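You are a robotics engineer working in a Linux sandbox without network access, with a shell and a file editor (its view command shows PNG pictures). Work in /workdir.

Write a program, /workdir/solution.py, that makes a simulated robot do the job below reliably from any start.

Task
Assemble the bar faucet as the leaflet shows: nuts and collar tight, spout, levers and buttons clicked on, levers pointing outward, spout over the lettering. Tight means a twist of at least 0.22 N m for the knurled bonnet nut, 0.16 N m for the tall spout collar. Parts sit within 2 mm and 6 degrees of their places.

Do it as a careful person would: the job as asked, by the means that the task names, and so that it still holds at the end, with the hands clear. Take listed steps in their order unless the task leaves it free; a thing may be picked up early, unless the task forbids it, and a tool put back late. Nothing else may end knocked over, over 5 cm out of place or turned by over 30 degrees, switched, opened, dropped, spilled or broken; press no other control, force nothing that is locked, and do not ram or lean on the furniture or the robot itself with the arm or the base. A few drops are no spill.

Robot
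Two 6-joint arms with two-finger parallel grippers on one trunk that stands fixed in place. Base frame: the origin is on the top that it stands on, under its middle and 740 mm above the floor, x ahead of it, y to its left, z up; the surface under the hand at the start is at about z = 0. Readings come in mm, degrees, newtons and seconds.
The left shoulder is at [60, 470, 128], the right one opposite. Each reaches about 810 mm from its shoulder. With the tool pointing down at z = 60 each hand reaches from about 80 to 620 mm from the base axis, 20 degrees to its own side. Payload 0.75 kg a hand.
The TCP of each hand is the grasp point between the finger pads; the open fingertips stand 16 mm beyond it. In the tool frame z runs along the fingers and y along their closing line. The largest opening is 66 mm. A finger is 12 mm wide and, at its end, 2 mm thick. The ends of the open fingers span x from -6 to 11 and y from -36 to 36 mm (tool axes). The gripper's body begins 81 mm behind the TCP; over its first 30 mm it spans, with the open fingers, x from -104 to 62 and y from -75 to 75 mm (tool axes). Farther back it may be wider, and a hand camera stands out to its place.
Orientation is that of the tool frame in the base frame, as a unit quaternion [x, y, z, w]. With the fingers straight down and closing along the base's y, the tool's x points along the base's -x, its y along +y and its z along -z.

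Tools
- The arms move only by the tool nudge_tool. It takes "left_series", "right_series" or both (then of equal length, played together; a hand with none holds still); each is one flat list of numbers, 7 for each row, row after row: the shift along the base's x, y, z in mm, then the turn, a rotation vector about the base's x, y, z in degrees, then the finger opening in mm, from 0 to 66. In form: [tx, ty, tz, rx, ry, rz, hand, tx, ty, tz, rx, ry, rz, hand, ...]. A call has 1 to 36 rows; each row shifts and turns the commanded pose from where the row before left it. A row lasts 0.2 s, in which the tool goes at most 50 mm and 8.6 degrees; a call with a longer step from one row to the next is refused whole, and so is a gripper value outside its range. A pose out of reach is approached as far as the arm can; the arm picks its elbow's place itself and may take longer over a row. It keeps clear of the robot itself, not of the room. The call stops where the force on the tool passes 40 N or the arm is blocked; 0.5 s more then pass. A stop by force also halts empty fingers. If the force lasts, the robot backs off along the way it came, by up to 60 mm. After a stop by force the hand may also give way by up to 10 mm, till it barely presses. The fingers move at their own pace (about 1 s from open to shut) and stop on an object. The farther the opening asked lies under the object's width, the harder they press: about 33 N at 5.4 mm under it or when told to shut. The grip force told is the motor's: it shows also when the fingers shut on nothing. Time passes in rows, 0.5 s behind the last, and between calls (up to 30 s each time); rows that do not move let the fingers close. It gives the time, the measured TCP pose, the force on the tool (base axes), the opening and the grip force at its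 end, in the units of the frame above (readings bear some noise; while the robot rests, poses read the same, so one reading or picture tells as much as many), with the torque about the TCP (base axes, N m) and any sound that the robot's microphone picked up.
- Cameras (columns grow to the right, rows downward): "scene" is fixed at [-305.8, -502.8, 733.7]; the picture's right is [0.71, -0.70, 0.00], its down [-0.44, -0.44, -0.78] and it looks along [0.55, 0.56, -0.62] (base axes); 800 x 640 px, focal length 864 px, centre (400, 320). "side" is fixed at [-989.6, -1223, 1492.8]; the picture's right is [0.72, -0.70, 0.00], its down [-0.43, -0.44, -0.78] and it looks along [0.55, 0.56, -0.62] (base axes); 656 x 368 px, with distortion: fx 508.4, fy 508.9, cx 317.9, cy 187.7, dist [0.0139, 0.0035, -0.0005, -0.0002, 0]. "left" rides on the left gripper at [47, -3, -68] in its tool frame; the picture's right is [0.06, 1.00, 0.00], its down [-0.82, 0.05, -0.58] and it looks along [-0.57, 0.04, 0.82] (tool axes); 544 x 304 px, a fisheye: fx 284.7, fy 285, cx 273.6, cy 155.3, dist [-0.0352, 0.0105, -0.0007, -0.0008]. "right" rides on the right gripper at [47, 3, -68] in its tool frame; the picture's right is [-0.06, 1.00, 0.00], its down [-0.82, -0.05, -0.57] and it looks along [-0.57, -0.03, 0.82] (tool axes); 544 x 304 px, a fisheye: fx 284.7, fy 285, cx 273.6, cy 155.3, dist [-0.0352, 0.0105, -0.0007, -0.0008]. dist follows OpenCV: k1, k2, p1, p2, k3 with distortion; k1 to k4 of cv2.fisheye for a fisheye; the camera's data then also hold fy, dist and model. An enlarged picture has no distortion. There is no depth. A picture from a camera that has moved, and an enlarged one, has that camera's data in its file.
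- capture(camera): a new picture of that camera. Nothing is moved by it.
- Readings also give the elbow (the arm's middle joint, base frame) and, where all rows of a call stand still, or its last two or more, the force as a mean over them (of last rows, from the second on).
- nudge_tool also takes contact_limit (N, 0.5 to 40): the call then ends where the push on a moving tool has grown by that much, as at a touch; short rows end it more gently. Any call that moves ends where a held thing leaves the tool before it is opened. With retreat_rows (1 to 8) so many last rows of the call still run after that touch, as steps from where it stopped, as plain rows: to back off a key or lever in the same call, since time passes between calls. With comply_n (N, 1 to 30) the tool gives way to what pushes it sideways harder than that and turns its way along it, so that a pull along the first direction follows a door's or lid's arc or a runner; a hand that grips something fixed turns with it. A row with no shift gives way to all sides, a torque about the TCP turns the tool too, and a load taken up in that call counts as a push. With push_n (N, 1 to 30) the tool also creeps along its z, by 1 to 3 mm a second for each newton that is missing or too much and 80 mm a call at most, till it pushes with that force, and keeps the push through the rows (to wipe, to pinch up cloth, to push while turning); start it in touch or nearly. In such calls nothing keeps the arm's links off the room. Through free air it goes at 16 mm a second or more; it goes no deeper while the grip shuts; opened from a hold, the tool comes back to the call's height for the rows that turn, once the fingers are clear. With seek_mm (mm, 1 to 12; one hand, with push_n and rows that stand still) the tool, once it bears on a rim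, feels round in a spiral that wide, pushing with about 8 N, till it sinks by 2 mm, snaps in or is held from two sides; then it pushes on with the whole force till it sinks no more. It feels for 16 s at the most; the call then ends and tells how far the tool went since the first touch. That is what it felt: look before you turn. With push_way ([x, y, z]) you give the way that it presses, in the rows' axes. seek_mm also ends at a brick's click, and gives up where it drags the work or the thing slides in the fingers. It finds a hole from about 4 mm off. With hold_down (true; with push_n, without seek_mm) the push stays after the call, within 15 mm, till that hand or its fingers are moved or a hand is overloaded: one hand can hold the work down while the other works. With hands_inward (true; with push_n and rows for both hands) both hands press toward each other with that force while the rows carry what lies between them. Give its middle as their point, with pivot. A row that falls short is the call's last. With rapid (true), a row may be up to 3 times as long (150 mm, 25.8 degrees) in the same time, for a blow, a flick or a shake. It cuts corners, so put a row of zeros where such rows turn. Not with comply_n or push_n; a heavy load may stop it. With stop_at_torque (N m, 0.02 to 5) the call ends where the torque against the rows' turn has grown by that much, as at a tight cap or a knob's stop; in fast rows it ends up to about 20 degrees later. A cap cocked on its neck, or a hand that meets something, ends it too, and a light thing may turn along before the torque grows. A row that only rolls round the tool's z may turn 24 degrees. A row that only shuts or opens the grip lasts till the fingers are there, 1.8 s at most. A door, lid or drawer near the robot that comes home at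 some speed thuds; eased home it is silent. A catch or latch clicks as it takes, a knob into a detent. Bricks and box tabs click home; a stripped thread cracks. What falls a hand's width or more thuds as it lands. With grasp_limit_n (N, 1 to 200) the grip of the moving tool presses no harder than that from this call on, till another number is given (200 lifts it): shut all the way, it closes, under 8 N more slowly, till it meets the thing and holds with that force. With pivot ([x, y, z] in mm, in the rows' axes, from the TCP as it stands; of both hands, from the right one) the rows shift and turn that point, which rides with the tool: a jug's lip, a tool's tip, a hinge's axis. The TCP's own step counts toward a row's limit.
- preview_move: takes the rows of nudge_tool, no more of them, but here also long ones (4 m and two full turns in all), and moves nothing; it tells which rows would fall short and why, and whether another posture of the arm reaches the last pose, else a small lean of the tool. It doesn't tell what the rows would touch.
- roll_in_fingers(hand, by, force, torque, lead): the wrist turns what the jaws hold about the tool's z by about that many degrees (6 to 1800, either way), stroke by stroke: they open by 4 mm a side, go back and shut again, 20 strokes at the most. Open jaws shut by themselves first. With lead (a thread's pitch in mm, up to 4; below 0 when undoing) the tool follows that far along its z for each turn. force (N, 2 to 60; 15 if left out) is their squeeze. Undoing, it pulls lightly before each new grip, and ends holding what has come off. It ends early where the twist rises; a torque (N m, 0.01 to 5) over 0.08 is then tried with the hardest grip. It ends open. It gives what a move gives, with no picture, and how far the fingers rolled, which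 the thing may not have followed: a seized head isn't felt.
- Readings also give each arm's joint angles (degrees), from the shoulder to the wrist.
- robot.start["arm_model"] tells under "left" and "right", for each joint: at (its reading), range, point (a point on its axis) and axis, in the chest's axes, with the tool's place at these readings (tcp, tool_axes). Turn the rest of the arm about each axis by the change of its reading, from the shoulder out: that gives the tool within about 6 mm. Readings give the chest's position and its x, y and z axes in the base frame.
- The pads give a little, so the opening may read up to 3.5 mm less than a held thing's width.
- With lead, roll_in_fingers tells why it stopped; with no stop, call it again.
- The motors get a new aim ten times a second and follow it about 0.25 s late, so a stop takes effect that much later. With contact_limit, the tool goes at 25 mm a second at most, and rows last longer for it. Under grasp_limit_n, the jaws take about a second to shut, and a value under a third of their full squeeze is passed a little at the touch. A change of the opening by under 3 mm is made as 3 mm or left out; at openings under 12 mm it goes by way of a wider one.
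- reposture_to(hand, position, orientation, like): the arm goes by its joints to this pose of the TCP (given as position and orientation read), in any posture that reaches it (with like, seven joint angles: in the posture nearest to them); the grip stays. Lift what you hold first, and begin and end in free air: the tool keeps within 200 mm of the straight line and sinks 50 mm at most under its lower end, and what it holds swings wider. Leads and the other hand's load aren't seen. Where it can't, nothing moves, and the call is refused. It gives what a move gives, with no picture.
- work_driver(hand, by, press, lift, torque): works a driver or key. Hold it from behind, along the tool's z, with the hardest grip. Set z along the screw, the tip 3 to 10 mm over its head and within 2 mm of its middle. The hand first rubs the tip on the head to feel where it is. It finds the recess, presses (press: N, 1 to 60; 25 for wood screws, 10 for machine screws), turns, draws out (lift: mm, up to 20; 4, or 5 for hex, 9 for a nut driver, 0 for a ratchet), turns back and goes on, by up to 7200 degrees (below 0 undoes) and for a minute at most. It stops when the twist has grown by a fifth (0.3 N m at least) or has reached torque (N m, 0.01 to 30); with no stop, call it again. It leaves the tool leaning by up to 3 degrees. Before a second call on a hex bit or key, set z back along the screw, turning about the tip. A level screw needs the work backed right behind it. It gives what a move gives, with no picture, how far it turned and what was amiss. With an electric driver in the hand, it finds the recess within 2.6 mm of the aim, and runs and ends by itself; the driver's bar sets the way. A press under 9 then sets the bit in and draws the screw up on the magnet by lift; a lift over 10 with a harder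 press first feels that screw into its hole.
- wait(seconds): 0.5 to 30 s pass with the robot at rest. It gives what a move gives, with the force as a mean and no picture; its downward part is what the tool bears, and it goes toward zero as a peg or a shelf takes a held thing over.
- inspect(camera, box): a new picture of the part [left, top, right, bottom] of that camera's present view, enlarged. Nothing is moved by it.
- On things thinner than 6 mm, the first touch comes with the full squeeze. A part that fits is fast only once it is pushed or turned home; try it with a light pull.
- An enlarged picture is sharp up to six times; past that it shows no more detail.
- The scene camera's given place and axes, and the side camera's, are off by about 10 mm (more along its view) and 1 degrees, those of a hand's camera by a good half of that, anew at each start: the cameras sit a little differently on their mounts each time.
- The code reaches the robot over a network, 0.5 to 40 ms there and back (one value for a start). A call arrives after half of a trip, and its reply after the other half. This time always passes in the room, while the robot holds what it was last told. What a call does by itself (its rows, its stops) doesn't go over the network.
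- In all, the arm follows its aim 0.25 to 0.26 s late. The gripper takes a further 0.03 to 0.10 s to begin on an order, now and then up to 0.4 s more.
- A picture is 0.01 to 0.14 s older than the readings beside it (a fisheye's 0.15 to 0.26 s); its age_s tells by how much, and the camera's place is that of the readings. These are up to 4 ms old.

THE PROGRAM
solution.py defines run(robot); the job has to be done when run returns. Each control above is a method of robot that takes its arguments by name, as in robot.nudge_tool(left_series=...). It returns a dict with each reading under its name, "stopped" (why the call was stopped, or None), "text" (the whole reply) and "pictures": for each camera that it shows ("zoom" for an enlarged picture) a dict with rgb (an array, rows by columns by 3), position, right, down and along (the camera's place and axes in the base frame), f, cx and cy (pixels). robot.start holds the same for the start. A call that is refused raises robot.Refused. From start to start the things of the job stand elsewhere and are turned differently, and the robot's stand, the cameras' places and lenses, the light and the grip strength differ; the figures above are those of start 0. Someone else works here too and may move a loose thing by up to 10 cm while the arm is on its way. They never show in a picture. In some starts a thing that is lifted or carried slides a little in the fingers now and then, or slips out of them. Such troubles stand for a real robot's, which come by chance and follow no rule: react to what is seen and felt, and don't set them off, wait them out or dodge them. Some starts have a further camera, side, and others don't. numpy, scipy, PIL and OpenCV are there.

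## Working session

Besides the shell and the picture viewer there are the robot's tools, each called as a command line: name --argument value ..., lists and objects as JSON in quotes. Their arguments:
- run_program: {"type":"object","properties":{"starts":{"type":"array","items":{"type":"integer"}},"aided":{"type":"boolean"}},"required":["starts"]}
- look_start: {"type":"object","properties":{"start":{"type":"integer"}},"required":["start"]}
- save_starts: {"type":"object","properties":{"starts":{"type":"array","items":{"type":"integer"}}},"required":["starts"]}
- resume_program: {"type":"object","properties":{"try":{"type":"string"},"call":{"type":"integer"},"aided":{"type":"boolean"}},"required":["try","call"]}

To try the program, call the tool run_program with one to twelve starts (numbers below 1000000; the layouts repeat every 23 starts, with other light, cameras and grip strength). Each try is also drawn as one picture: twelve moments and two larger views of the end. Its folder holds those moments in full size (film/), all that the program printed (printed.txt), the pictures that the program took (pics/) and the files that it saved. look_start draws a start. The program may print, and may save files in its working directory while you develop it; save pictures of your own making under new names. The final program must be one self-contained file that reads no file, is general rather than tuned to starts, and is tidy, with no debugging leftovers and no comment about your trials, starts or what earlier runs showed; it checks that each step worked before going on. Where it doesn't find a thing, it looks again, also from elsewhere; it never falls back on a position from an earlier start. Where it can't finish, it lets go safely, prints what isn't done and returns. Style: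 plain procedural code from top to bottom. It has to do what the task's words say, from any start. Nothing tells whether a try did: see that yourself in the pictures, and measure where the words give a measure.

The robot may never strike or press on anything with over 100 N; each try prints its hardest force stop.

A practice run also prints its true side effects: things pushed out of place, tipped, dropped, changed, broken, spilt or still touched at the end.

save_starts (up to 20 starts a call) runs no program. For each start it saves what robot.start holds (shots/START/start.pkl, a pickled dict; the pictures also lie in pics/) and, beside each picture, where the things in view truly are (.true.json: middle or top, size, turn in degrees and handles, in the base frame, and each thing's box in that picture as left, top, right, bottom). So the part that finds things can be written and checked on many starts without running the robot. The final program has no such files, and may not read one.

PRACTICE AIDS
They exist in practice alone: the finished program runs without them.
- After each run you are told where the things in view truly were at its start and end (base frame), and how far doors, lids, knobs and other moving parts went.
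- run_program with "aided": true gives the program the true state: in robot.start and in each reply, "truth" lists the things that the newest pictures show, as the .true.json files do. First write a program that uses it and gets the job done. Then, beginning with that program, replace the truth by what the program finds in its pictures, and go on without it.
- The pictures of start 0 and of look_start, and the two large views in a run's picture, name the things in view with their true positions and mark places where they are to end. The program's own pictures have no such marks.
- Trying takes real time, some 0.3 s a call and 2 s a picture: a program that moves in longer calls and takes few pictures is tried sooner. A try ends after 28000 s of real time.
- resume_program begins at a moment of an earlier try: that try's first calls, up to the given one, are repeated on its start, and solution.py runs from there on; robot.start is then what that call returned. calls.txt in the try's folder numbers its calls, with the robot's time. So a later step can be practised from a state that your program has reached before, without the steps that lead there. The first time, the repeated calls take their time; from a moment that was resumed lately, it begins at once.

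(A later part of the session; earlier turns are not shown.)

```bash
cd /workdir && cat src/30_vision.py src/40_models.py src/45_parts.py
```

```text
# ---------------------------------------------------------------- pictures

CELL = 2.0
CELLS = np.stack(np.mgrid[-40:660:CELL, -620:620:CELL], -1)
# Cross-sections of a finger in tool axes: z, least and greatest x, inner and outer y beyond half the opening.
FINGER = np.array([[15, -1.6, 8.6, -0.1, 1.2], [-25, -16.4, 16.4, 4, 19.5], [-36, -21, 25, 5, 21], [-62, -33, 25, 5, 21]])


def make_view(arm, picture):
    rgb = picture["rgb"]
    view = Record(arm=arm, rgb=rgb, size=np.array(rgb.shape[1::-1]), distances=None,
                  focal=np.array([picture["f"], picture.get("fy", picture["f"])]),
                  centre=np.array([picture["cx"], picture["cy"]]) - 0.5,
                  fisheye=picture["dist"] if picture.get("model") == "fisheye" else None,
                  image=np.log(cv2.GaussianBlur(rgb.astype(np.float32), (0, 0), 0.9) + 30),
                  joints=solve(arm, pose(arm.shift) @ camera_pose(picture) @ inverse(arm.given_mount), arm.joints))
    view.tool = forward(arm, view.joints + arm.offsets)[0]
    view.pose = view.tool @ arm.mount
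    view.mask = finger_mask(view, arm.width)
    return view


def look(arm, place=None, radius=None):
    """A picture from the hand's camera: all of it, or enlarged around a place."""
    robot = arm.job.robot
    if place is None:
        return make_view(arm, robot.capture(camera=arm.side)["pictures"][arm.side])
    point = apply(inverse(tool_pose(arm) @ arm.mount), place)
    half = np.clip(arm.lens.focal[0] * radius / np.linalg.norm(point), 45, arm.lens.size[1] / 2 - 1)
    middle = np.clip(to_pixels(arm.lens, point), half, arm.lens.size - half)
    box = [int(value) for value in (*(middle - half), *(middle + half))]
    return make_view(arm, robot.inspect(camera=arm.side, box=box)["pictures"]["zoom"])


def to_pixels(view, points):
    """Pixels of points given in the camera's axes."""
    if view.fisheye is None:
        return points[..., :2] / np.maximum(points[..., 2:], 1e-3) * view.focal + view.centre
    sideways = np.maximum(np.hypot(points[..., :1], points[..., 1:2]), 1e-6)
    angle = np.arctan2(sideways, points[..., 2:])
    bent = angle * np.polyval([*view.fisheye[::-1], 1], angle * angle)
    return points[..., :2] / sideways * bent * view.focal + view.centre


def project(view, points):
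    return to_pixels(view, apply(inverse(view.pose), points))


def sample(image, pixels):
    pixels = np.atleast_2d(pixels).astype(np.float32)
    grid = pixels if pixels.ndim == 3 else pixels[None]
    values = cv2.remap(image, grid, None, cv2.INTER_LINEAR, borderMode=cv2.BORDER_REPLICATE)
    return values if pixels.ndim == 3 else values[0]


def in_sight(view, pixels):
    inside = (pixels > 3).all(-1) & (pixels < view.size - 4).all(-1)
    return inside & (sample(view.mask, pixels) == 0) if inside.any() else inside


def finger_mask(view, width):
    """Which pixels the fingers cover."""
    mask = np.zeros(view.size[::-1], np.uint8)
    sections = np.vstack([np.linspace(first, second, 4) for first, second in zip(FINGER, FINGER[1:])])
    for side in (-1, 1):
        rims = [[(x, side * (width / 2 + y), z) for x in np.linspace(low, high, 4) for y in (inner, outer)]
                for z, low, high, inner, outer in sections]
        for first, second in zip(rims, rims[1:]):
            cover(mask, project(view, apply(view.tool, first + second)))
    return cv2.dilate(mask, np.ones((int(view.focal[0] / 55) | 1,) * 2, np.uint8))


def cover(mask, pixels):
    return cv2.fillConvexPoly(mask, cv2.convexHull(np.clip(pixels, -2e4, 2e4).astype(np.int32)), 255)


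def top_view(view, height):
    """The picture laid out on the cells of a level plane, and which of them it shows."""
    pixels = project(view, np.insert(CELLS, 2, height, 2))
    return sample(view.image, pixels), in_sight(view, pixels)


def best_rectangle(feature, half, margin, yaws):
    """The level pose of the rectangle whose cells stand out most against a margin around them."""
    steps = np.arange(-(np.hypot(*half) + margin) // CELL, (np.hypot(*half) + margin) // CELL + 2) * CELL
    offsets = np.stack(np.meshgrid(steps, steps, indexing="ij"), -1)
    best = (-np.inf, None)
    for yaw in yaws:
        beyond = (abs(offsets @ about("z", yaw)[:2, :2]) - half).max(2)
        inside, around = (beyond < 0) & (beyond > -2 * margin), (beyond >= 0) & (beyond < margin)
        response = cv2.filter2D(np.float32(feature), -1, np.float32(inside / inside.sum() - around / around.sum()))
        if response.max() > best[0]:
            best = response.max(), pose((*CELLS.reshape(-1, 2)[response.argmax()], 0), about("z", yaw))
    return best[1]


# ---------------------------------------------------------------- fitting edge models to pictures

def ring(radius, z, y=0.0, count=28, x=0.0, arc=(0, 360), y_radius=None):
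    """Edge points, each with its direction, around a level circle or oval."""
    angle = np.radians(arc[0] + (np.arange(count) + 0.5) / count * (arc[1] - arc[0]))
    cos, sin, zero, wide = np.cos(angle), np.sin(angle), np.zeros(count), y_radius or radius
    return np.c_[x + radius * cos, y + wide * sin, z + zero, unit(np.c_[-radius * sin, wide * cos, zero])]


def line(start, end, count):
    start, end = np.asarray(start, float), np.asarray(end, float)
    shares = (np.arange(count)[:, None] + 0.5) / count
    return np.c_[start + shares * (end - start), np.tile(unit(end - start), (count, 1))]


def rod(start, end, radius, outlined=True):
    """A solid cylinder: it hides edges, and its outline is an edge itself."""
    start, end = np.asarray(start, float), np.asarray(end, float)
    return Record(start=start, end=end, radius=radius, outlined=outlined)


def post(radius, low, high, y=0.0, outlined=True):
    return rod((0, y, low), (0, y, high), radius, outlined)


def make_model(edges, rods=()):
    return Record(edges=np.vstack(edges), rods=list(rods))


def placed(model, frame):
    edges = np.c_[apply(frame, model.edges[:, :3]), model.edges[:, 3:] @ frame[:3, :3].T]
    return make_model([edges], [rod(apply(frame, r.start), apply(frame, r.end), r.radius, r.outlined) for r in model.rods])


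def surface(model, frame):
    """Points all over a model's edges and rods."""
    points = [model.edges[:, :3]]
    for solid in model.rods:
        span = solid.end - solid.start
        rim = ring(solid.radius, 0, count=int(6 + solid.radius))[:, :2] @ np.linalg.svd(span[None])[2][1:]
        points += [centre + rim for centre in np.linspace(solid.start, solid.end, int(np.linalg.norm(span) / 6) + 2)]
    return apply(frame, np.vstack(points))


def hidden(points, eye, rods):
    result = np.zeros(len(points), bool)
    for solid in rods:
        length = np.linalg.norm(solid.end - solid.start)
        axis, offset, sight = (solid.end - solid.start) / length, points - solid.start, eye - points
        level, climb = offset @ axis, sight @ axis + 1e-6
        offset, sight = offset - level[:, None] * axis, sight - climb[:, None] * axis
        first, second = (0.2 - level) / climb, (length - 0.2 - level) / climb
        enter, leave = np.maximum(np.minimum(first, second), 0), np.minimum(np.maximum(first, second), 1)
        nearest = np.clip(-(offset * sight).sum(1) / ((sight * sight).sum(1) + 1e-9), enter, leave)
        result |= (leave > enter) & (((offset + nearest[:, None] * sight) ** 2).sum(1) < (solid.radius - 0.15) ** 2)
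    return result


def visible_edges(view, model, frame):
    """The model's edges and outlines that face the camera, in the base frame."""
    eye = apply(inverse(frame), view.pose[:3, 3])
    edges = [model.edges]
    for solid in model.rods:
        span, toward = solid.end - solid.start, eye - solid.start
        across = toward - unit(span) * (toward @ unit(span))
        distance = np.linalg.norm(across)
        count = int(np.linalg.norm(span) / 2.5 * distance / np.linalg.norm(toward))
        if solid.outlined and count and distance > 1.3 * solid.radius:
            cos = solid.radius / distance
            sideways = np.cross(unit(span), across) * np.sqrt(1 - cos * cos)
            for rim in (cos * (cos * across + sideways), cos * (cos * across - sideways)):
                edges.append(line(solid.start + rim, solid.end + rim, count))
    edges = np.vstack(edges)
    return placed(make_model([edges[~hidden(edges[:, :3], eye, model.rods)]]), frame).edges


def edges_in_picture(view, model, frame):
    """Visible edge points, their pixels and normals, and how far a twist of the model moves them along these."""
    edges = visible_edges(view, model, frame)
    edges = edges[in_sight(view, project(view, edges[:, :3]))]
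    points = edges[:, :3]
    pixels = project(view, points)
    slopes = np.stack([(project(view, points + 0.01 * axis) - pixels) * 100 for axis in np.eye(3)], 1)
    normals = unit(np.einsum("nji,nj->ni", slopes, edges[:, 3:])[:, ::-1] * [1, -1])
    slopes = np.einsum("nji,ni->nj", slopes, normals)
    return points, pixels, normals, np.c_[slopes, np.cross(points - frame[:3, 3], slopes)]


def edge_distances(view):
    """For eight directions, each pixel's distance from an edge of that direction."""
    if view.distances is None:
        slopes = [cv2.Sobel(view.image, -1, order, 1 - order, scale=500) for order in (1, 0)]
        strongest = (slopes[0] ** 2 + slopes[1] ** 2).argmax(2)[..., None]
        across, down = (np.take_along_axis(slope, strongest, 2)[..., 0] for slope in slopes)
        edges = (cv2.Canny(across.astype(np.int16), down.astype(np.int16), 60, 110, L2gradient=True) > 0) & (view.mask == 0)
        direction = np.arctan2(down, across) * 8 / np.pi
        view.distances = np.stack([
            cv2.distanceTransform(np.uint8(~edges | (abs((direction - index + 4) % 8 - 4) >= 1)), cv2.DIST_L2, 3)
            for index in range(8)]).clip(0, 500)
    return view.distances


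def closeness(view, pixels, normals, slack):
    """Mean nearness of edge points to picture edges of their direction, from 0 to 1."""
    direction = np.round(np.arctan2(normals[:, 1], normals[:, 0]) * 8 / np.pi).astype(int) % 8
    cells = np.clip(pixels + 0.5, 0, view.size - 1).astype(int)
    return (1 / (1 + (edge_distances(view)[direction, cells[..., 1], cells[..., 0]] / slack) ** 2)).mean(-1)


def scatter(covariance, count):
    return RANDOM.standard_normal((count, 6)) @ np.linalg.cholesky(covariance).T


def search(view, model, guess, covariance, keep=3):
    """The likeliest poses of a model near a guess, found by trying many and shaking the best."""
    points, _, normals, slopes = edges_in_picture(view, model, guess)
    if len(points) < 12:
        return []
    some = RANDOM.permutation(len(points))[:120]
    camera = inverse(view.pose)
    points, normals = np.float32(points[some] - guess[:3, 3]), normals[some]
    prior, metric = np.linalg.inv(covariance), slopes.T @ slopes / len(slopes)

    def merit(twists, slack):
        rotations = np.float32(camera[:3, :3] @ Rotation.from_rotvec(twists[:, 3:]).as_matrix())
        moved = points @ rotations.transpose(0, 2, 1) + np.float32(apply(camera, guess[:3, 3] + twists[:, :3]))[:, None]
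        return 100 * closeness(view, to_pixels(view, moved), normals, slack) - 0.5 * ((twists @ prior) * twists).sum(1)

    doubt = np.sqrt(np.trace(metric @ covariance))
    twists = np.vstack([np.zeros(6), scatter(1.5 * covariance, int(np.clip(30 * doubt ** 1.5, 200, 6000)))])
    slack = float(np.clip(doubt / 4, 1.5, 7))
    twists = twists[np.argsort(-merit(twists, slack))[:16]]
    for slack in np.geomspace(slack, 1.3, int(5 + slack)):
        trials = twists[:, None] + scatter(np.linalg.inv(3 * prior + 5 * metric / slack ** 2), 16 * 24).reshape(16, 24, 6)
        trials[:, 0] = twists
        merits = merit(trials.reshape(-1, 6), slack).reshape(16, 24)
        twists = trials[np.arange(16), merits.argmax(1)]
    best = []
    for twist in twists[np.argsort(-merits.max(1))]:
        if len(best) < keep and all((twist - other) @ metric @ (twist - other) > 4 for other in best):
            best.append(twist)
    return [twisted(guess, twist) for twist in best]


def edge_peaks(view, pixels, normals, reach):
    """The three strongest picture edges along each normal: their offsets and weights."""
    steps = np.arange(-reach - 2, reach + 3)
    track = pixels[:, None] + steps[:, None] * normals[:, None]
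    before, middle, after = (sample(view.image, track + shift * normals[:, None, ::-1] * [1, -1]) for shift in (-1.3, 0, 1.3))
    profile = (before + middle + after) / 3
    slope = np.linalg.norm(profile[:, 2:] - profile[:, :-2], axis=2) / 2
    crosswise = np.linalg.norm(after - before, axis=2)[:, 2:-2] / 2.6
    left, peak, right = slope[:, :-2], slope[:, 1:-1], slope[:, 2:]
    strength = np.maximum(peak - crosswise - 0.007, 0) * ((peak > left) & (peak >= right))
    offsets = steps[2:-2] + 0.5 * (left - right) / np.minimum(left - 2 * peak + right, -1e-6)
    order = np.argsort(-strength, 1)[:, :3]
    strength, offsets = np.take_along_axis(strength, order, 1), np.take_along_axis(offsets, order, 1)
    return np.where(strength > 0, offsets, 1e3), strength / (strength + 0.025)


def refine(views, model, frame, guess, covariance):
    """Pull a model onto the edges of one or more pictures. The score is the share of its edges that were found."""
    prior = np.linalg.inv(covariance)
    for reach, slacks in ((7, (5, 3.5, 2.5, 1.8)), (3, (1.8, 1.5, 1.5))):
        found = []
        for view in views:
            _, pixels, normals, slopes = edges_in_picture(view, model, frame)
            if len(pixels):
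                found.append((slopes, *edge_peaks(view, pixels, normals, reach)))
        if sum(len(item[0]) for item in found) < 12:
            return None
        slopes, offsets, weights = (np.vstack(item) for item in zip(*found))
        strayed, twist = twist_between(guess, frame), np.zeros(6)
        for slack in slacks:
            gaps = offsets - (slopes @ twist)[:, None]
            pulls = weights / (1 + (gaps / slack) ** 2) ** 2
            score = pulls.max(1).mean()
            pulls = pulls ** 2 / (pulls.sum(1, keepdims=True) + 1e-9) * 2 / slack ** 2
            information = (slopes.T * pulls.sum(1)) @ slopes
            twist += np.linalg.solve(information + prior, (pulls * gaps).sum(1) @ slopes - prior @ (twist + strayed))
        frame = twisted(frame, twist)
    strayed += twist
    return Record(pose=frame, score=score, count=len(slopes), information=information,
                  merit=100 * score - 0.5 * strayed @ prior @ strayed)


def fit(views, model, guess, covariance, tries=1, good=0.75):
    """The best pose of a model near a guess, or None; the search starts anew from elsewhere till it is good."""
    best = None
    for twist in np.vstack([np.zeros(6), scatter(1.5 * covariance, tries - 1)]):
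        fits = [refine(views, model, frame, guess, covariance) for frame in search(views[-1], model, twisted(guess, twist), covariance)]
        best = max(filter(None, [best, *fits]), key=lambda found: found.merit, default=None)
        if best and best.score > good:
            break
    return best


def evidence(view, model, frame):
    """How clearly a picture shows a model's edges, their weakest direction most; those that fall on each other count once."""
    _, pixels, normals, slopes = edges_in_picture(view, model, frame)
    if len(pixels) < 12:
        return 0.0
    offsets, weights = edge_peaks(view, pixels, normals, 3)
    hits = (weights / (1 + (offsets / 1.5) ** 2) ** 2).max(1)
    near = 1.5 * np.linalg.norm(slopes[:, :3], axis=1).max()
    shares = 1 / np.exp(-((pixels[:, None] - pixels) ** 2).sum(2) / near ** 2).sum(1)
    shown = np.linalg.solve((normals.T * shares) @ normals + 0.1 * np.eye(2), (normals.T * shares * hits) @ normals)
    return (np.sort(np.linalg.eigvals(shown).real) @ [0.7, 0.3] - 0.2) * shares.sum() ** 0.5

# ---------------------------------------------------------------- the faucet's parts

PORT_SPACING = 50.8
PORT_TOP = 72.0
BLOCK_TOP = -36.2
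BLOCK_HALF = np.array([60.2, 110.5])
LETTERING = -43.15


def block_edges():
    """The tap body's block and lettering; origin on top of the middle port, x away from the lettering, y toward HOT."""
    x, z, (depth, length) = LETTERING, BLOCK_TOP, BLOCK_HALF
    edges = [line((side * depth, -105, z - 1.6), (side * depth, 105, z - 1.6), 24) for side in (-1, 1)]
    edges += [line((-55, side * length, z - 1.6), (55, side * length, z - 1.6), 14) for side in (-1, 1)]
    edges += [line((x - 7, y, z), (x + (7 if y > 50 else 4), y, z), 4) for y in (73.1, 70.0, 63.2, 60.1, 35.8, 32.6)]
    edges += [line((x - 4, y, z), (x + 4, y, z), 4) for y in (-53.7, -56.5, -65.7, -68.5)]
    edges += [line((x + 7.6, 28.3, z), (x + 7.6, 40.3, z), 4), line((x - 6.8, -55, z), (x - 6.8, -63, z), 4)]
    edges += [ring(7.9, z, 49.6, 16, x, y_radius=7.8), ring(5.4, z, 49.6, 12, x, y_radius=4.6),
              ring(7.0, z, -44.75, 16, x, y_radius=6.9), ring(4.7, z, -44.75, 12, x, y_radius=4.0),
              ring(7.0, z, -30.5, 10, x, (-10, 190), 6.9)]
    return edges


def port_model():
    rims = [ring(radius, z, count=20) for radius, z in ((9.45, -1.55), (10.5, 0), (12.6, 0), (13.55, -1.55))]
    return make_model(rims, [post(13.55, BLOCK_TOP, -1.3)])


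def joined(models):
    return make_model([model.edges for model in models], [solid for model in models for solid in model.rods])


BARE_BODY = joined([make_model(block_edges())] + [placed(port_model(), pose((0, y * PORT_SPACING, 0))) for y in (-1, 0, 1)])


def turned_model(rings, posts, rods=()):
    """A round part about z, from its rings (radius, z) and its solid lengths (radius, low, high)."""
    return make_model([ring(radius, z, count=int(12 + 1.3 * radius)) for radius, z in rings],
                      [post(*length) for length in posts] + list(rods))


def cover_model():
    edges = [ring(14.1, 8, y * PORT_SPACING) for y in (-1, 0, 1)]
    for radius, z in ((25, 8), (25, -8)):
        edges += [ring(radius, z, 55 * side, 20, arc=(0, 180 * side)) for side in (-1, 1)]
        edges += [line((radius * side, -55, z), (radius * side, 55, z), 24) for side in (-1, 1)]
    return make_model(edges, [post(24.5, -8, 7.9, y, False) for y in np.linspace(-55, 55, 12)])


def spout_model():
    """Origin on the stem's axis under the flange; the outlet lies toward -x."""
    arch = [(42.5 * (np.cos(angle) - 1), 0, 87.5 + 42.5 * np.sin(angle)) for angle in np.linspace(0, np.pi, 11)]
    tube = [(0, 0, 5), *arch, (-85, 0, 80)]
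    return make_model([ring(10.8, 0), ring(10.8, 2.1), ring(7.5, 4.8), ring(8.7, 80.7, x=-85), ring(8.7, 66.7, x=-85)],
                      [rod(start, end, 6.8) for start, end in zip(tube, tube[1:])]
                      + [rod((-85, 0, 66.7), (-85, 0, 80.7), 8.7), post(10.8, 0, 2.1), post(7.5, -44, 0)])


MODELS = {
    "cover": cover_model(),
    "seal": turned_model([(2.9, 5.3), (8.05, 5.3), (9, 4.2), (9, -4.5)], [(9, -4.5, 4.2), (8, 4, 5.3, 0, False)]),
    "cartridge": turned_model([(2.8, 23), (4, 21.8), (4, 6.7), (6.2, 6), (6.2, -6), (12.5, -6), (12.5, -8.3), (9.1, -22.1), (8, -23)],
                              [(4, 6.7, 21.8), (6.2, -6, 6), (12.5, -8.3, -6), (9.1, -22.1, -8.3)]),
    "nut": turned_model([(6.9, 16), (16.8, 16), (17.6, 3.5), (17.5, -15.8)], [(17.5, -15.8, 3.5), (16.9, 3.5, 16, 0, False)]),
    "collar": turned_model([(9, 22), (14.3, 22), (17.4, 19.1), (17.4, -1), (17.4, -4.2), (17.2, -22), (15.1, -22)],
                           [(17.4, -22, 19.1), (14.3, 19, 22, 0, False)]),
    "lever": turned_model([(8.1, 12.8), (9.1, 14), (13.6, 14), (14, 9.4), (14, 2.7), (14, -13.8)], [(14, -13.8, 13.3)],
                          [rod((13, 0, -4), (29, 0, -1), 4.6), rod((29, 0, -1), (61.5, 0, 7), 4.3)]),
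    "button": turned_model([(8, 4.7), (8, -4.7)], [(8, -4.7, 4.7)]),
    "spout": spout_model(),
}

SKINS = {name: surface(model, pose()) for name, model in MODELS.items()}
ANY_WAY = range(0, 360, 15)


def kind(half, width, hold, reach, slant, **particulars):
    """How a part is found and handled.

    half: half its height; width and hold: its width and the height where it is pinched; reach: how far it reaches out from
    its middle; slant: the most that the fingers may slant against its axis while it is mounted. yaws, pitches and shifts
    span its grips. rests, leans and droop are the angles at which it may lie, fineness the step in which its yaw is
    searched, anchors its striking spots, and paint the points of which the share painted shows one of its tints.
    """
    usual = dict(squeeze=200, yaws=ANY_WAY, pitches=(0, 15, -15, 30, -30, 45, -45), shifts=(0,), pinch=np.array([3.3, 0, 12]),
                 middle=(0, 0, 0), rests=(0, 90, 180), leans=(12, 25), droop=0, fineness=15, anchors=[(0, 0, 0)],
                 tints=(), paint=ring(5, 0)[:, :3], painted=0.4)
    return Record(half=half, width=width, hold=hold, reach=reach, slant=slant, **{**usual, **particulars})


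KINDS = {
    "cover": kind(8, 50, -1, 80, 30, yaws=(90, 270), pitches=(0, 15, -15, 25, -25, 40, -40), shifts=(0, 25, -25, 48, -48),
                  rests=(0,), leans=(), anchors=[(0, 0, 8), (0, 28, 8), (0, 56, 8)]),
    "seal": kind(5.25, 18, 3.3, 10, 15, squeeze=12, rests=(0, 90), leans=(20, 38, 55), tints=("black",)),
    "cartridge": kind(23, 12, 0.5, 24, 30, rests=(0, 76, 90, 107), tints=("brass",), paint=line((0, 0, 0), (0, 0, 20), 20)[:, :3]),
    "nut": kind(16, 35, 2, 22, 30, paint=ring(5, 16)[:, :3]),
    "collar": kind(22, 35, 10, 26, 45, pitches=(0, 35, -35, 45, -45, 55, -55), rests=(90, 0, 180)),
    "lever": kind(14, 28, 0, 42, 15, yaws=(-40, -20, 0, 20, 40, 140, 160, 180, 200, 220), middle=(22, 0, 0), rests=(0, 90, 180, 270),
                  leans=(20,), droop=9, tints=("red", "blue"), paint=np.vstack([ring(4, 9), ring(14, 6)])[:, :3], painted=0.2),
    "button": kind(5.5, 16, 3.5, 10, 15, squeeze=20, rests=(0, 90), leans=(20, 38, 55), tints=("red", "blue")),
    "spout": kind(44, 14, 18, 80, 60, yaws=(*range(30, 106, 15), *range(255, 331, 15)), pitches=(48, 54), middle=(-42, 0, 65),
                  rests=(90, 270), leans=(), fineness=6, anchors=[(0, 0, 0), (0, 0, -40), (-85, 0, 73)]),
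}


def make_part(kind_name, frame, colour=None, merit=4.0):
    """A part with its pose, how surely it was seen, where it was picked up and how it lies in the hand."""
    return Record(kind=kind_name, colour=colour, pose=frame, merit=merit, home=frame, in_hand=None, fitted=False)


def middle_of(part):
    return apply(part.pose, KINDS[part.kind].middle)


def make_spot(kind_name, port, entry, release, height, colour=None, yaws=ANY_WAY, rim=-np.inf):
    """A place on the tap body, with the part's height over the ports where it starts to go on, is let go, and ends,
    and the height of a rim that stops the fingertips."""
    return Record(kind=kind_name, y=port * PORT_SPACING, entry=entry, release=release, height=height, colour=colour, yaws=yaws, rim=rim,
                  name=f"the {colour + ' ' if colour else ''}{kind_name} at the {('middle', 'hot', 'cold')[port]} port",
                  seat=None, on=False, fast=False, done=False, turned=0, snaps=0)


def leaflet_steps():
    sides = ((1, "red"), (-1, "blue"))
    return ([make_spot("cover", 0, 8, -28, -28, yaws=(0, 180))]
            + [make_spot("seal", port, 5.25, 1.5, -21, rim=0) for port in (1, 0, -1)]
            + [make_spot("cartridge", port, 23, 8, 8) for port, _ in sides]
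            + [make_spot("nut", port, 47, 2.5, -2) for port, _ in sides]
            + [make_spot("collar", 0, 22, 8.9, 4.4)]
            + [make_spot("lever", port, 45, 30.5, 29, colour, (90 * port,)) for port, colour in sides]
            + [make_spot("button", port, 48.5, 45.5, 44, colour, rim=43) for port, colour in sides]
            + [make_spot("spout", 0, 70.4, 28, 27.4, yaws=(0,))])
```

```bash
cd /workdir && cat src/50_calibrate.py src/60_plan.py
```

```text
# ---------------------------------------------------------------- calibrating each arm on its fingers and on the tap body

SIGHT = np.array([-0.33, 0.0, 0.94])
# Six joint offsets, the twist of the camera's mount, and the body's x, y and yaw.
CALIBRATION_DOUBT = np.r_[np.radians([0.6, 0.8, 0.8, 2.5, 2.5, 2.5]), 6, 6, 6, np.radians([0.7] * 3), 40, 40, 0.3]
# Yaw, lean and distance of the pictures taken for it.
CALIBRATION_VIEWS = [(0, 0, 250), (40, 0, 180), (85, 0, 200), (60, 20, 360), (20, 25, 180), (-30, 10, 240), (-80, 0, 190),
                     (-20, 0, 150)]


def tool_rotation(arm, place, yaw, lean):
    """Fingers down, turned by the yaw and pointing away from the arm's base by the lean."""
    outward = unit((place - arm.pivots[0]) * [1, 1, 0])
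    return turn(np.cross(outward, UP) * lean * DEGREE) @ about("z", yaw) @ DOWN


def vantage(arm, place, distance, yaw, lean):
    """The tool pose from which the camera sees the place clear of the fingers."""
    rotation = tool_rotation(arm, place, yaw, lean)
    return pose(place - rotation @ (arm.mount[:3, 3] + distance * SIGHT), rotation)


def face(arm, place, distance, yaw, lean=0):
    """Go straight to a vantage, leaning further outward if it is out of reach."""
    goals = [vantage(arm, place, distance, yaw, lean + more) for more in range(0, 50, 5)]
    move(arm, next((goal for goal in goals if joints_for(arm, goal) is not None), goals[0]))


def body_at(x, y, yaw):
    return pose((x, y, PORT_TOP), turn(UP * yaw))


def finger_model(width):
    edges = []
    for side in (-1, 1):
        corners = np.array([[15.3, 16.9, -19.8], [8.6, 1.1, 14.7], [8.6, -0.1, 14.7], [-1.6, -0.1, 14.7], [-14.4, 3.5, -19.8]])
        corners = (corners + [0, width / 2, 0]) * [1, side, 1]
        edges += [line(corners[0], corners[1], 16), line(corners[2], corners[3], 10), line(corners[3], corners[4], 16)]
    return make_model(edges)


def calibration_gap(arm, state, sighting):
    """The twist from where a picture shows the fingers or the body to where the calibration has them."""
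    tool = forward(arm, sighting.joints + state[:6])[0]
    seen = tool @ twisted(arm.given_mount, state[6:12]) @ sighting.relative
    return twist_between(seen, tool if sighting.fingers else body_at(*state[12:]))


def calibration_slopes(arm, state, sighting):
    gap = calibration_gap(arm, state, sighting)
    steps = CALIBRATION_DOUBT * 1e-3
    return gap, np.transpose([calibration_gap(arm, state + step, sighting) - gap for step in np.diag(steps)]) / steps


def adjust(arm, calibration):
    """Fit the arm's offsets, the camera's mount and the body's place to all sightings so far."""
    state = calibration.state
    for _ in range(3):
        information = np.diag(CALIBRATION_DOUBT ** -2.0)
        pull = -information @ np.r_[state[:12], np.zeros(3)]
        for sighting in calibration.sightings:
            gap, slopes = calibration_slopes(arm, state, sighting)
            sighting.misfit = gap @ sighting.weight @ gap
            weight = sighting.weight / (1 + sighting.misfit / 20 * (sighting.passes > 1))
            information += slopes.T @ weight @ slopes
            pull -= slopes.T @ weight @ gap
            sighting.passes += 1
        state = state + np.linalg.solve(information, pull)
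    calibration.state, calibration.doubt = state, np.linalg.inv(information)
    calibration.body = body_at(*state[12:])
    arm.offsets, arm.mount = state[:6].copy(), twisted(arm.given_mount, state[6:12])


def add_sighting(arm, calibration, view, model, guess, fingers=False):
    """Fit a model where the calibration expects it and, if it is there, learn from it."""
    sighting = Record(joints=view.joints, relative=inverse(view.pose) @ guess, fingers=fingers, passes=0)
    slopes = calibration_slopes(arm, calibration.state, sighting)[1]
    floor = spread(0.25, 0.25, 0.08, 0.08)
    found = fit([view], model, guess, 1.5 * slopes @ calibration.doubt @ slopes.T + 9 * floor, *((30, 0.8) if fingers else (5, 0.6)))
    if found is None or found.score < 0.4 or found.count < 60:
        return False
    sighting.relative = inverse(view.pose) @ found.pose
    sighting.weight = np.linalg.inv(np.linalg.inv(found.information + 1e-6 * np.eye(6)) + floor)
    calibration.sightings.append(sighting)
    adjust(arm, calibration)
    return True


def sight_fingers(arm, calibration):
    view = look(arm, tool_pose(arm)[:3, 3], 60)
    view.mask[:] = 0
    return add_sighting(arm, calibration, view, finger_model(arm.width), view.tool, fingers=True)


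def spot_body(view):
    """The x, y and yaw at which a picture shows a row of three brass ports."""
    image, seen = top_view(view, PORT_TOP - 12)
    seen &= np.linalg.norm(CELLS - view.pose[:2, 3], axis=2) < 1.2 * view.pose[2, 3]
    warmth = (image[..., 0] + image[..., 1]) / 2 - image[..., 2]
    frame = best_rectangle(np.clip(warmth - np.median(warmth[seen]), 0, 0.7) * seen, (14, 64), 14, range(-45, 46, 3))
    return (*frame[:2, 3], np.arctan2(frame[1, 0], frame[0, 0]))


def calibrate(arm):
    """Find the arm's joint offsets and its camera's mount from pictures; gives the tap body's x, y and yaw."""
    for first_yaw in (0, 30, -30, 60):
        arm.offsets, arm.mount = np.zeros(6), arm.given_mount
        calibration = Record(state=np.zeros(15), doubt=np.diag(CALIBRATION_DOUBT ** 2), sightings=[])
        face(arm, np.array([290.0, 0, 50]), 290, -arm.outward * first_yaw)
        spot = sight_fingers(arm, calibration) and spot_body(look(arm))
        if not spot:
            continue
        calibration.state[12:] = spot
        calibration.doubt[12:, 12:] = np.diag([5, 5, 3 * DEGREE]) ** 2
        body = body_at(*spot)
        if not add_sighting(arm, calibration, look(arm, apply(body, (0, 0, -20)), 140), BARE_BODY, body):
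            continue
        for index, (yaw, lean, distance) in enumerate(CALIBRATION_VIEWS):
            body = calibration.body
            face(arm, apply(body, (-15, 25 * arm.outward, -20)), distance, -arm.outward * yaw, lean)
            add_sighting(arm, calibration, look(arm, apply(body, (-10, 0, -20)), 110), BARE_BODY, body)
            if index % 3 == 0:
                sight_fingers(arm, calibration)
        good = [sighting.fingers for sighting in calibration.sightings if sighting.misfit < 25]
        if good.count(True) >= 2 and good.count(False) >= 6:
            return calibration.state[12:]
    need(False, "the tap body was not found")


def rebase(arm, seen, agreed):
    """Turn and shift the arm's model so that it has the tap body where both arms agree it is."""
    arm.offsets[0] += (agreed[2] - seen[2]) * arm.axes[0, 2]
    base = arm.pivots[0]
    arm.shift = body_at(*agreed)[:3, 3] - base - turn(UP * (agreed[2] - seen[2])) @ (body_at(*seen)[:3, 3] - base)
    arm.pivots, arm.home = arm.pivots + arm.shift, pose(arm.shift) @ arm.home

# ---------------------------------------------------------------- keeping clear of things

# A wall stands to the left, at job.wall; to the right lies other people's work.
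NEAREST_WALL, SIDE_LIMIT = 575.0, 630.0
# Balls that hold the gripper's body and the wrist, in tool axes: x, y, z, radius.
HAND_BALLS = np.array([(-10, y, -92, 26) for y in np.linspace(-56, 56, 7)]
                      + [(51, 0, -76, 18), (30, 0, -95, 20), (-50, 0, -110, 26), (-78, 0, -112, 28), (-100, 0, -116, 28),
                         (0, 0, -130, 40), (0, 0, -165, 40), (0, 0, -200, 42)])


def hand_balls(opening, held=None):
    """Balls that hold the fingers, the hand and its load, in tool axes."""
    sections = np.vstack([np.linspace(first, second, count, endpoint=False)
                          for first, second, count in zip(FINGER, FINGER[1:], (7, 2, 3))])
    fingers = [(x, side * (opening / 2 + y), z, 0) for z, low, high, inner, outer in sections
               for x in np.linspace(low, high, 3) for y in (inner, outer) for side in (-1, 1)]
    load = surface(MODELS[held.kind], held.in_hand)[::4] if held else np.zeros((0, 3))
    return np.vstack([fingers, HAND_BALLS, np.c_[load, np.zeros(len(load))]])


def arm_balls(arm, joints, hand):
    """The hand's balls and those of the forearm and the broad upper arm, in the base frame."""
    tool, jacobian, pivots = forward(arm, joints)
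    hinge = jacobian[3:, SHOULDER]
    corner = pivots[SHOULDER] + 0.98 * turn(hinge * -11.3 * DEGREE) @ (pivots[ELBOW] - pivots[SHOULDER])
    links = np.vstack([np.linspace(pivots[ELBOW], pivots[WRIST], 8), corner + 25 * hinge, corner - 25 * hinge])
    return np.vstack([np.c_[apply(tool, hand[:, :3]), hand[:, 3]], np.c_[links, np.full(len(links), 26)]])


def floor_at(job, points, body=True):
    """Height of the table, or of the board or block on it, under each point."""
    height = np.zeros(len(points))
    for slab in job.slabs + [Record(pose=raised(job.body, BLOCK_TOP), half=BLOCK_HALF)] * body:
        inside = (abs(apply(inverse(slab.pose), points)[:, :2]) < slab.half).all(1)
        height = np.maximum(height, inside * slab.pose[2, 3])
    return height


def obstacles(job, but=None, port=None):
    """Points on everything but one part, or but the stack on the port at this y."""
    points = job.fixtures + [apply(job.body, np.vstack(block_edges())[:, :3])]
    points += [surface(MODELS[part.kind], part.pose) for part in job.loose if part is not but]
    if port is None:
        points.append(surface(BARE_BODY, job.body))
    points += [surface(MODELS[spot.kind], job.body @ spot.seat) for spot in job.steps
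               if spot.on and (port is None or spot.y != port and spot.kind != "cover")]
    return cKDTree(np.vstack(points))


def clearance(arm, tree, joints, hand):
    """The least room between the arm and the things, the wall or its own base, and its least height over the floor."""
    balls = arm_balls(arm, joints, hand)
    centres, radii = balls[:, :3], balls[:, 3]
    room = np.min([tree.query(centres, distance_upper_bound=100)[0], arm.job.wall - centres[:, 1], SIDE_LIMIT + centres[:, 1]], 0)
    x, y, z = (apply(forward(arm, joints - arm.offsets)[0], hand[:, :3]) - arm.pivots[0] * [1, 1, 0]).T
    from_base = (np.maximum(np.hypot(x, y) - 103 - 0.2 * z, z - 90) - hand[:, 3]).min()
    # The robot itself holds the hand off its base, so a tight fit there may be tried.
    from_base = max(from_base, 4 + from_base / 3)
    return min((room - radii).min(), from_base, 50), (centres[:, 2] - radii - floor_at(arm.job, centres)).min()


def room_at(arm, tree, goal, hand):
    """The clearance of the arm at a tool pose; negative where it cannot go."""
    joints = joints_for(arm, goal)
    return (-100, -100) if joints is None else clearance(arm, tree, joints, hand)


def lifted(arm, joints, height, radius=0):
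    """Joint angles that hold the tool at this height over where it is, or farther out at this radius, leaning if need be."""
    tool = forward(arm, joints)[0]
    span = (tool[:3, 3] - arm.pivots[0]) * [1, 1, 0]
    place = tool[:3, 3] + UP * max(height - tool[2, 3], 0) + unit(span) * max(radius - np.linalg.norm(span), 0)
    for lean in range(0, 60, 6):
        result = joints_for(arm, pose(place, turn(np.cross(unit(span), UP) * lean * DEGREE) @ tool[:3, :3]))
        if result is not None:
            return result
    return joints


def rise(arm, height):
    start = arm.joints + arm.offsets
    return follow(arm, straight_path(arm, start, lifted(arm, start, tool_pose(arm)[2, 3] + height), 15))


def route(arm, end):
    """A path to these joint angles that rises over whatever is in the way and reaches out where the elbow would meet the wall."""
    start = arm.joints + arm.offsets
    tree, hand = obstacles(arm.job), hand_balls(max(arm.width, arm.opening), arm.held)

    def room(joints):
        return min(clearance(arm, tree, joints, hand))

    enough, choices = min(20, room(start) - 2, room(end) - 2), []
    for height, radius in product((0, 130, 170, 210, 250, 290), (0, 330)):
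        stops = [start, lifted(arm, start, height, radius), lifted(arm, end, height, radius), end]
        legs = [straight_path(arm, first, second) if abs(first - second).max() > 0.01 else []
                for first, second in zip(stops, stops[1:])]
        near, far = (min(map(room, leg), default=50) for leg in (legs[0] + legs[2], legs[1]))
        choices.append(Record(spare=min(near - enough, far - 20), least=min(near, far), path=sum(legs, []) or [end]))
        if choices[-1].spare >= 0:
            break
    choices = [choice for choice in choices if choice.least > min(enough, 0) - 10]
    need(choices, f"the {arm.side} arm has no clear way there")
    return max(choices, key=lambda choice: choice.spare).path


def travel(arm, goal):
    end = joints_for(arm, goal)
    need(end is not None, f"the {arm.side} arm cannot reach there")
    follow(arm, route(arm, end))
    need(np.linalg.norm(miss(arm, goal, np.zeros(3))) < 22, f"the {arm.side} arm was held up on its way")


def viewpoint(arm, place, distance, yaw=None):
    """A vantage with room around it, as upright and as near to the given yaw, or else the hand's present one, as can be."""
    tree, hand = obstacles(arm.job), hand_balls(max(arm.width, arm.opening), arm.held)
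    yaw, choices = heading(arm) if yaw is None else yaw, []
    ways = product((0, 40, 90, 150), (0, 10, 20, 30, 45, -15, -30), range(-180, 180, 30))
    for farther, lean, change in sorted(ways, key=lambda way: way[0] + 2.5 * abs(way[1]) + 0.45 * abs(way[2])):
        goal = vantage(arm, place, distance + farther, yaw + change, lean)
        sight = np.linspace(place + ring(9, 4, count=6)[:, :3], apply(goal, arm.mount[:3, 3]), 30)[2:].reshape(-1, 3)
        choices.append((min(room_at(arm, tree, goal, hand)), goal))
        if choices[-1][0] > 22 and (sight[:, 2] > floor_at(arm.job, sight)).all():
            return goal
    room, goal = max(choices, key=lambda choice: min(choice[0], 22))
    need(room > 8, f"the {arm.side} arm has no room to look there")
    return goal


def park(arm):
    if np.linalg.norm(tool_pose(arm)[:3, 3] - parking(arm)[:3, 3]) > 40:
        travel(arm, parking(arm))


def parking(arm):
    return pose((260, 260 * arm.outward, 260), DOWN)


def make_way_for(arm):
    park(other_arm(arm))
```

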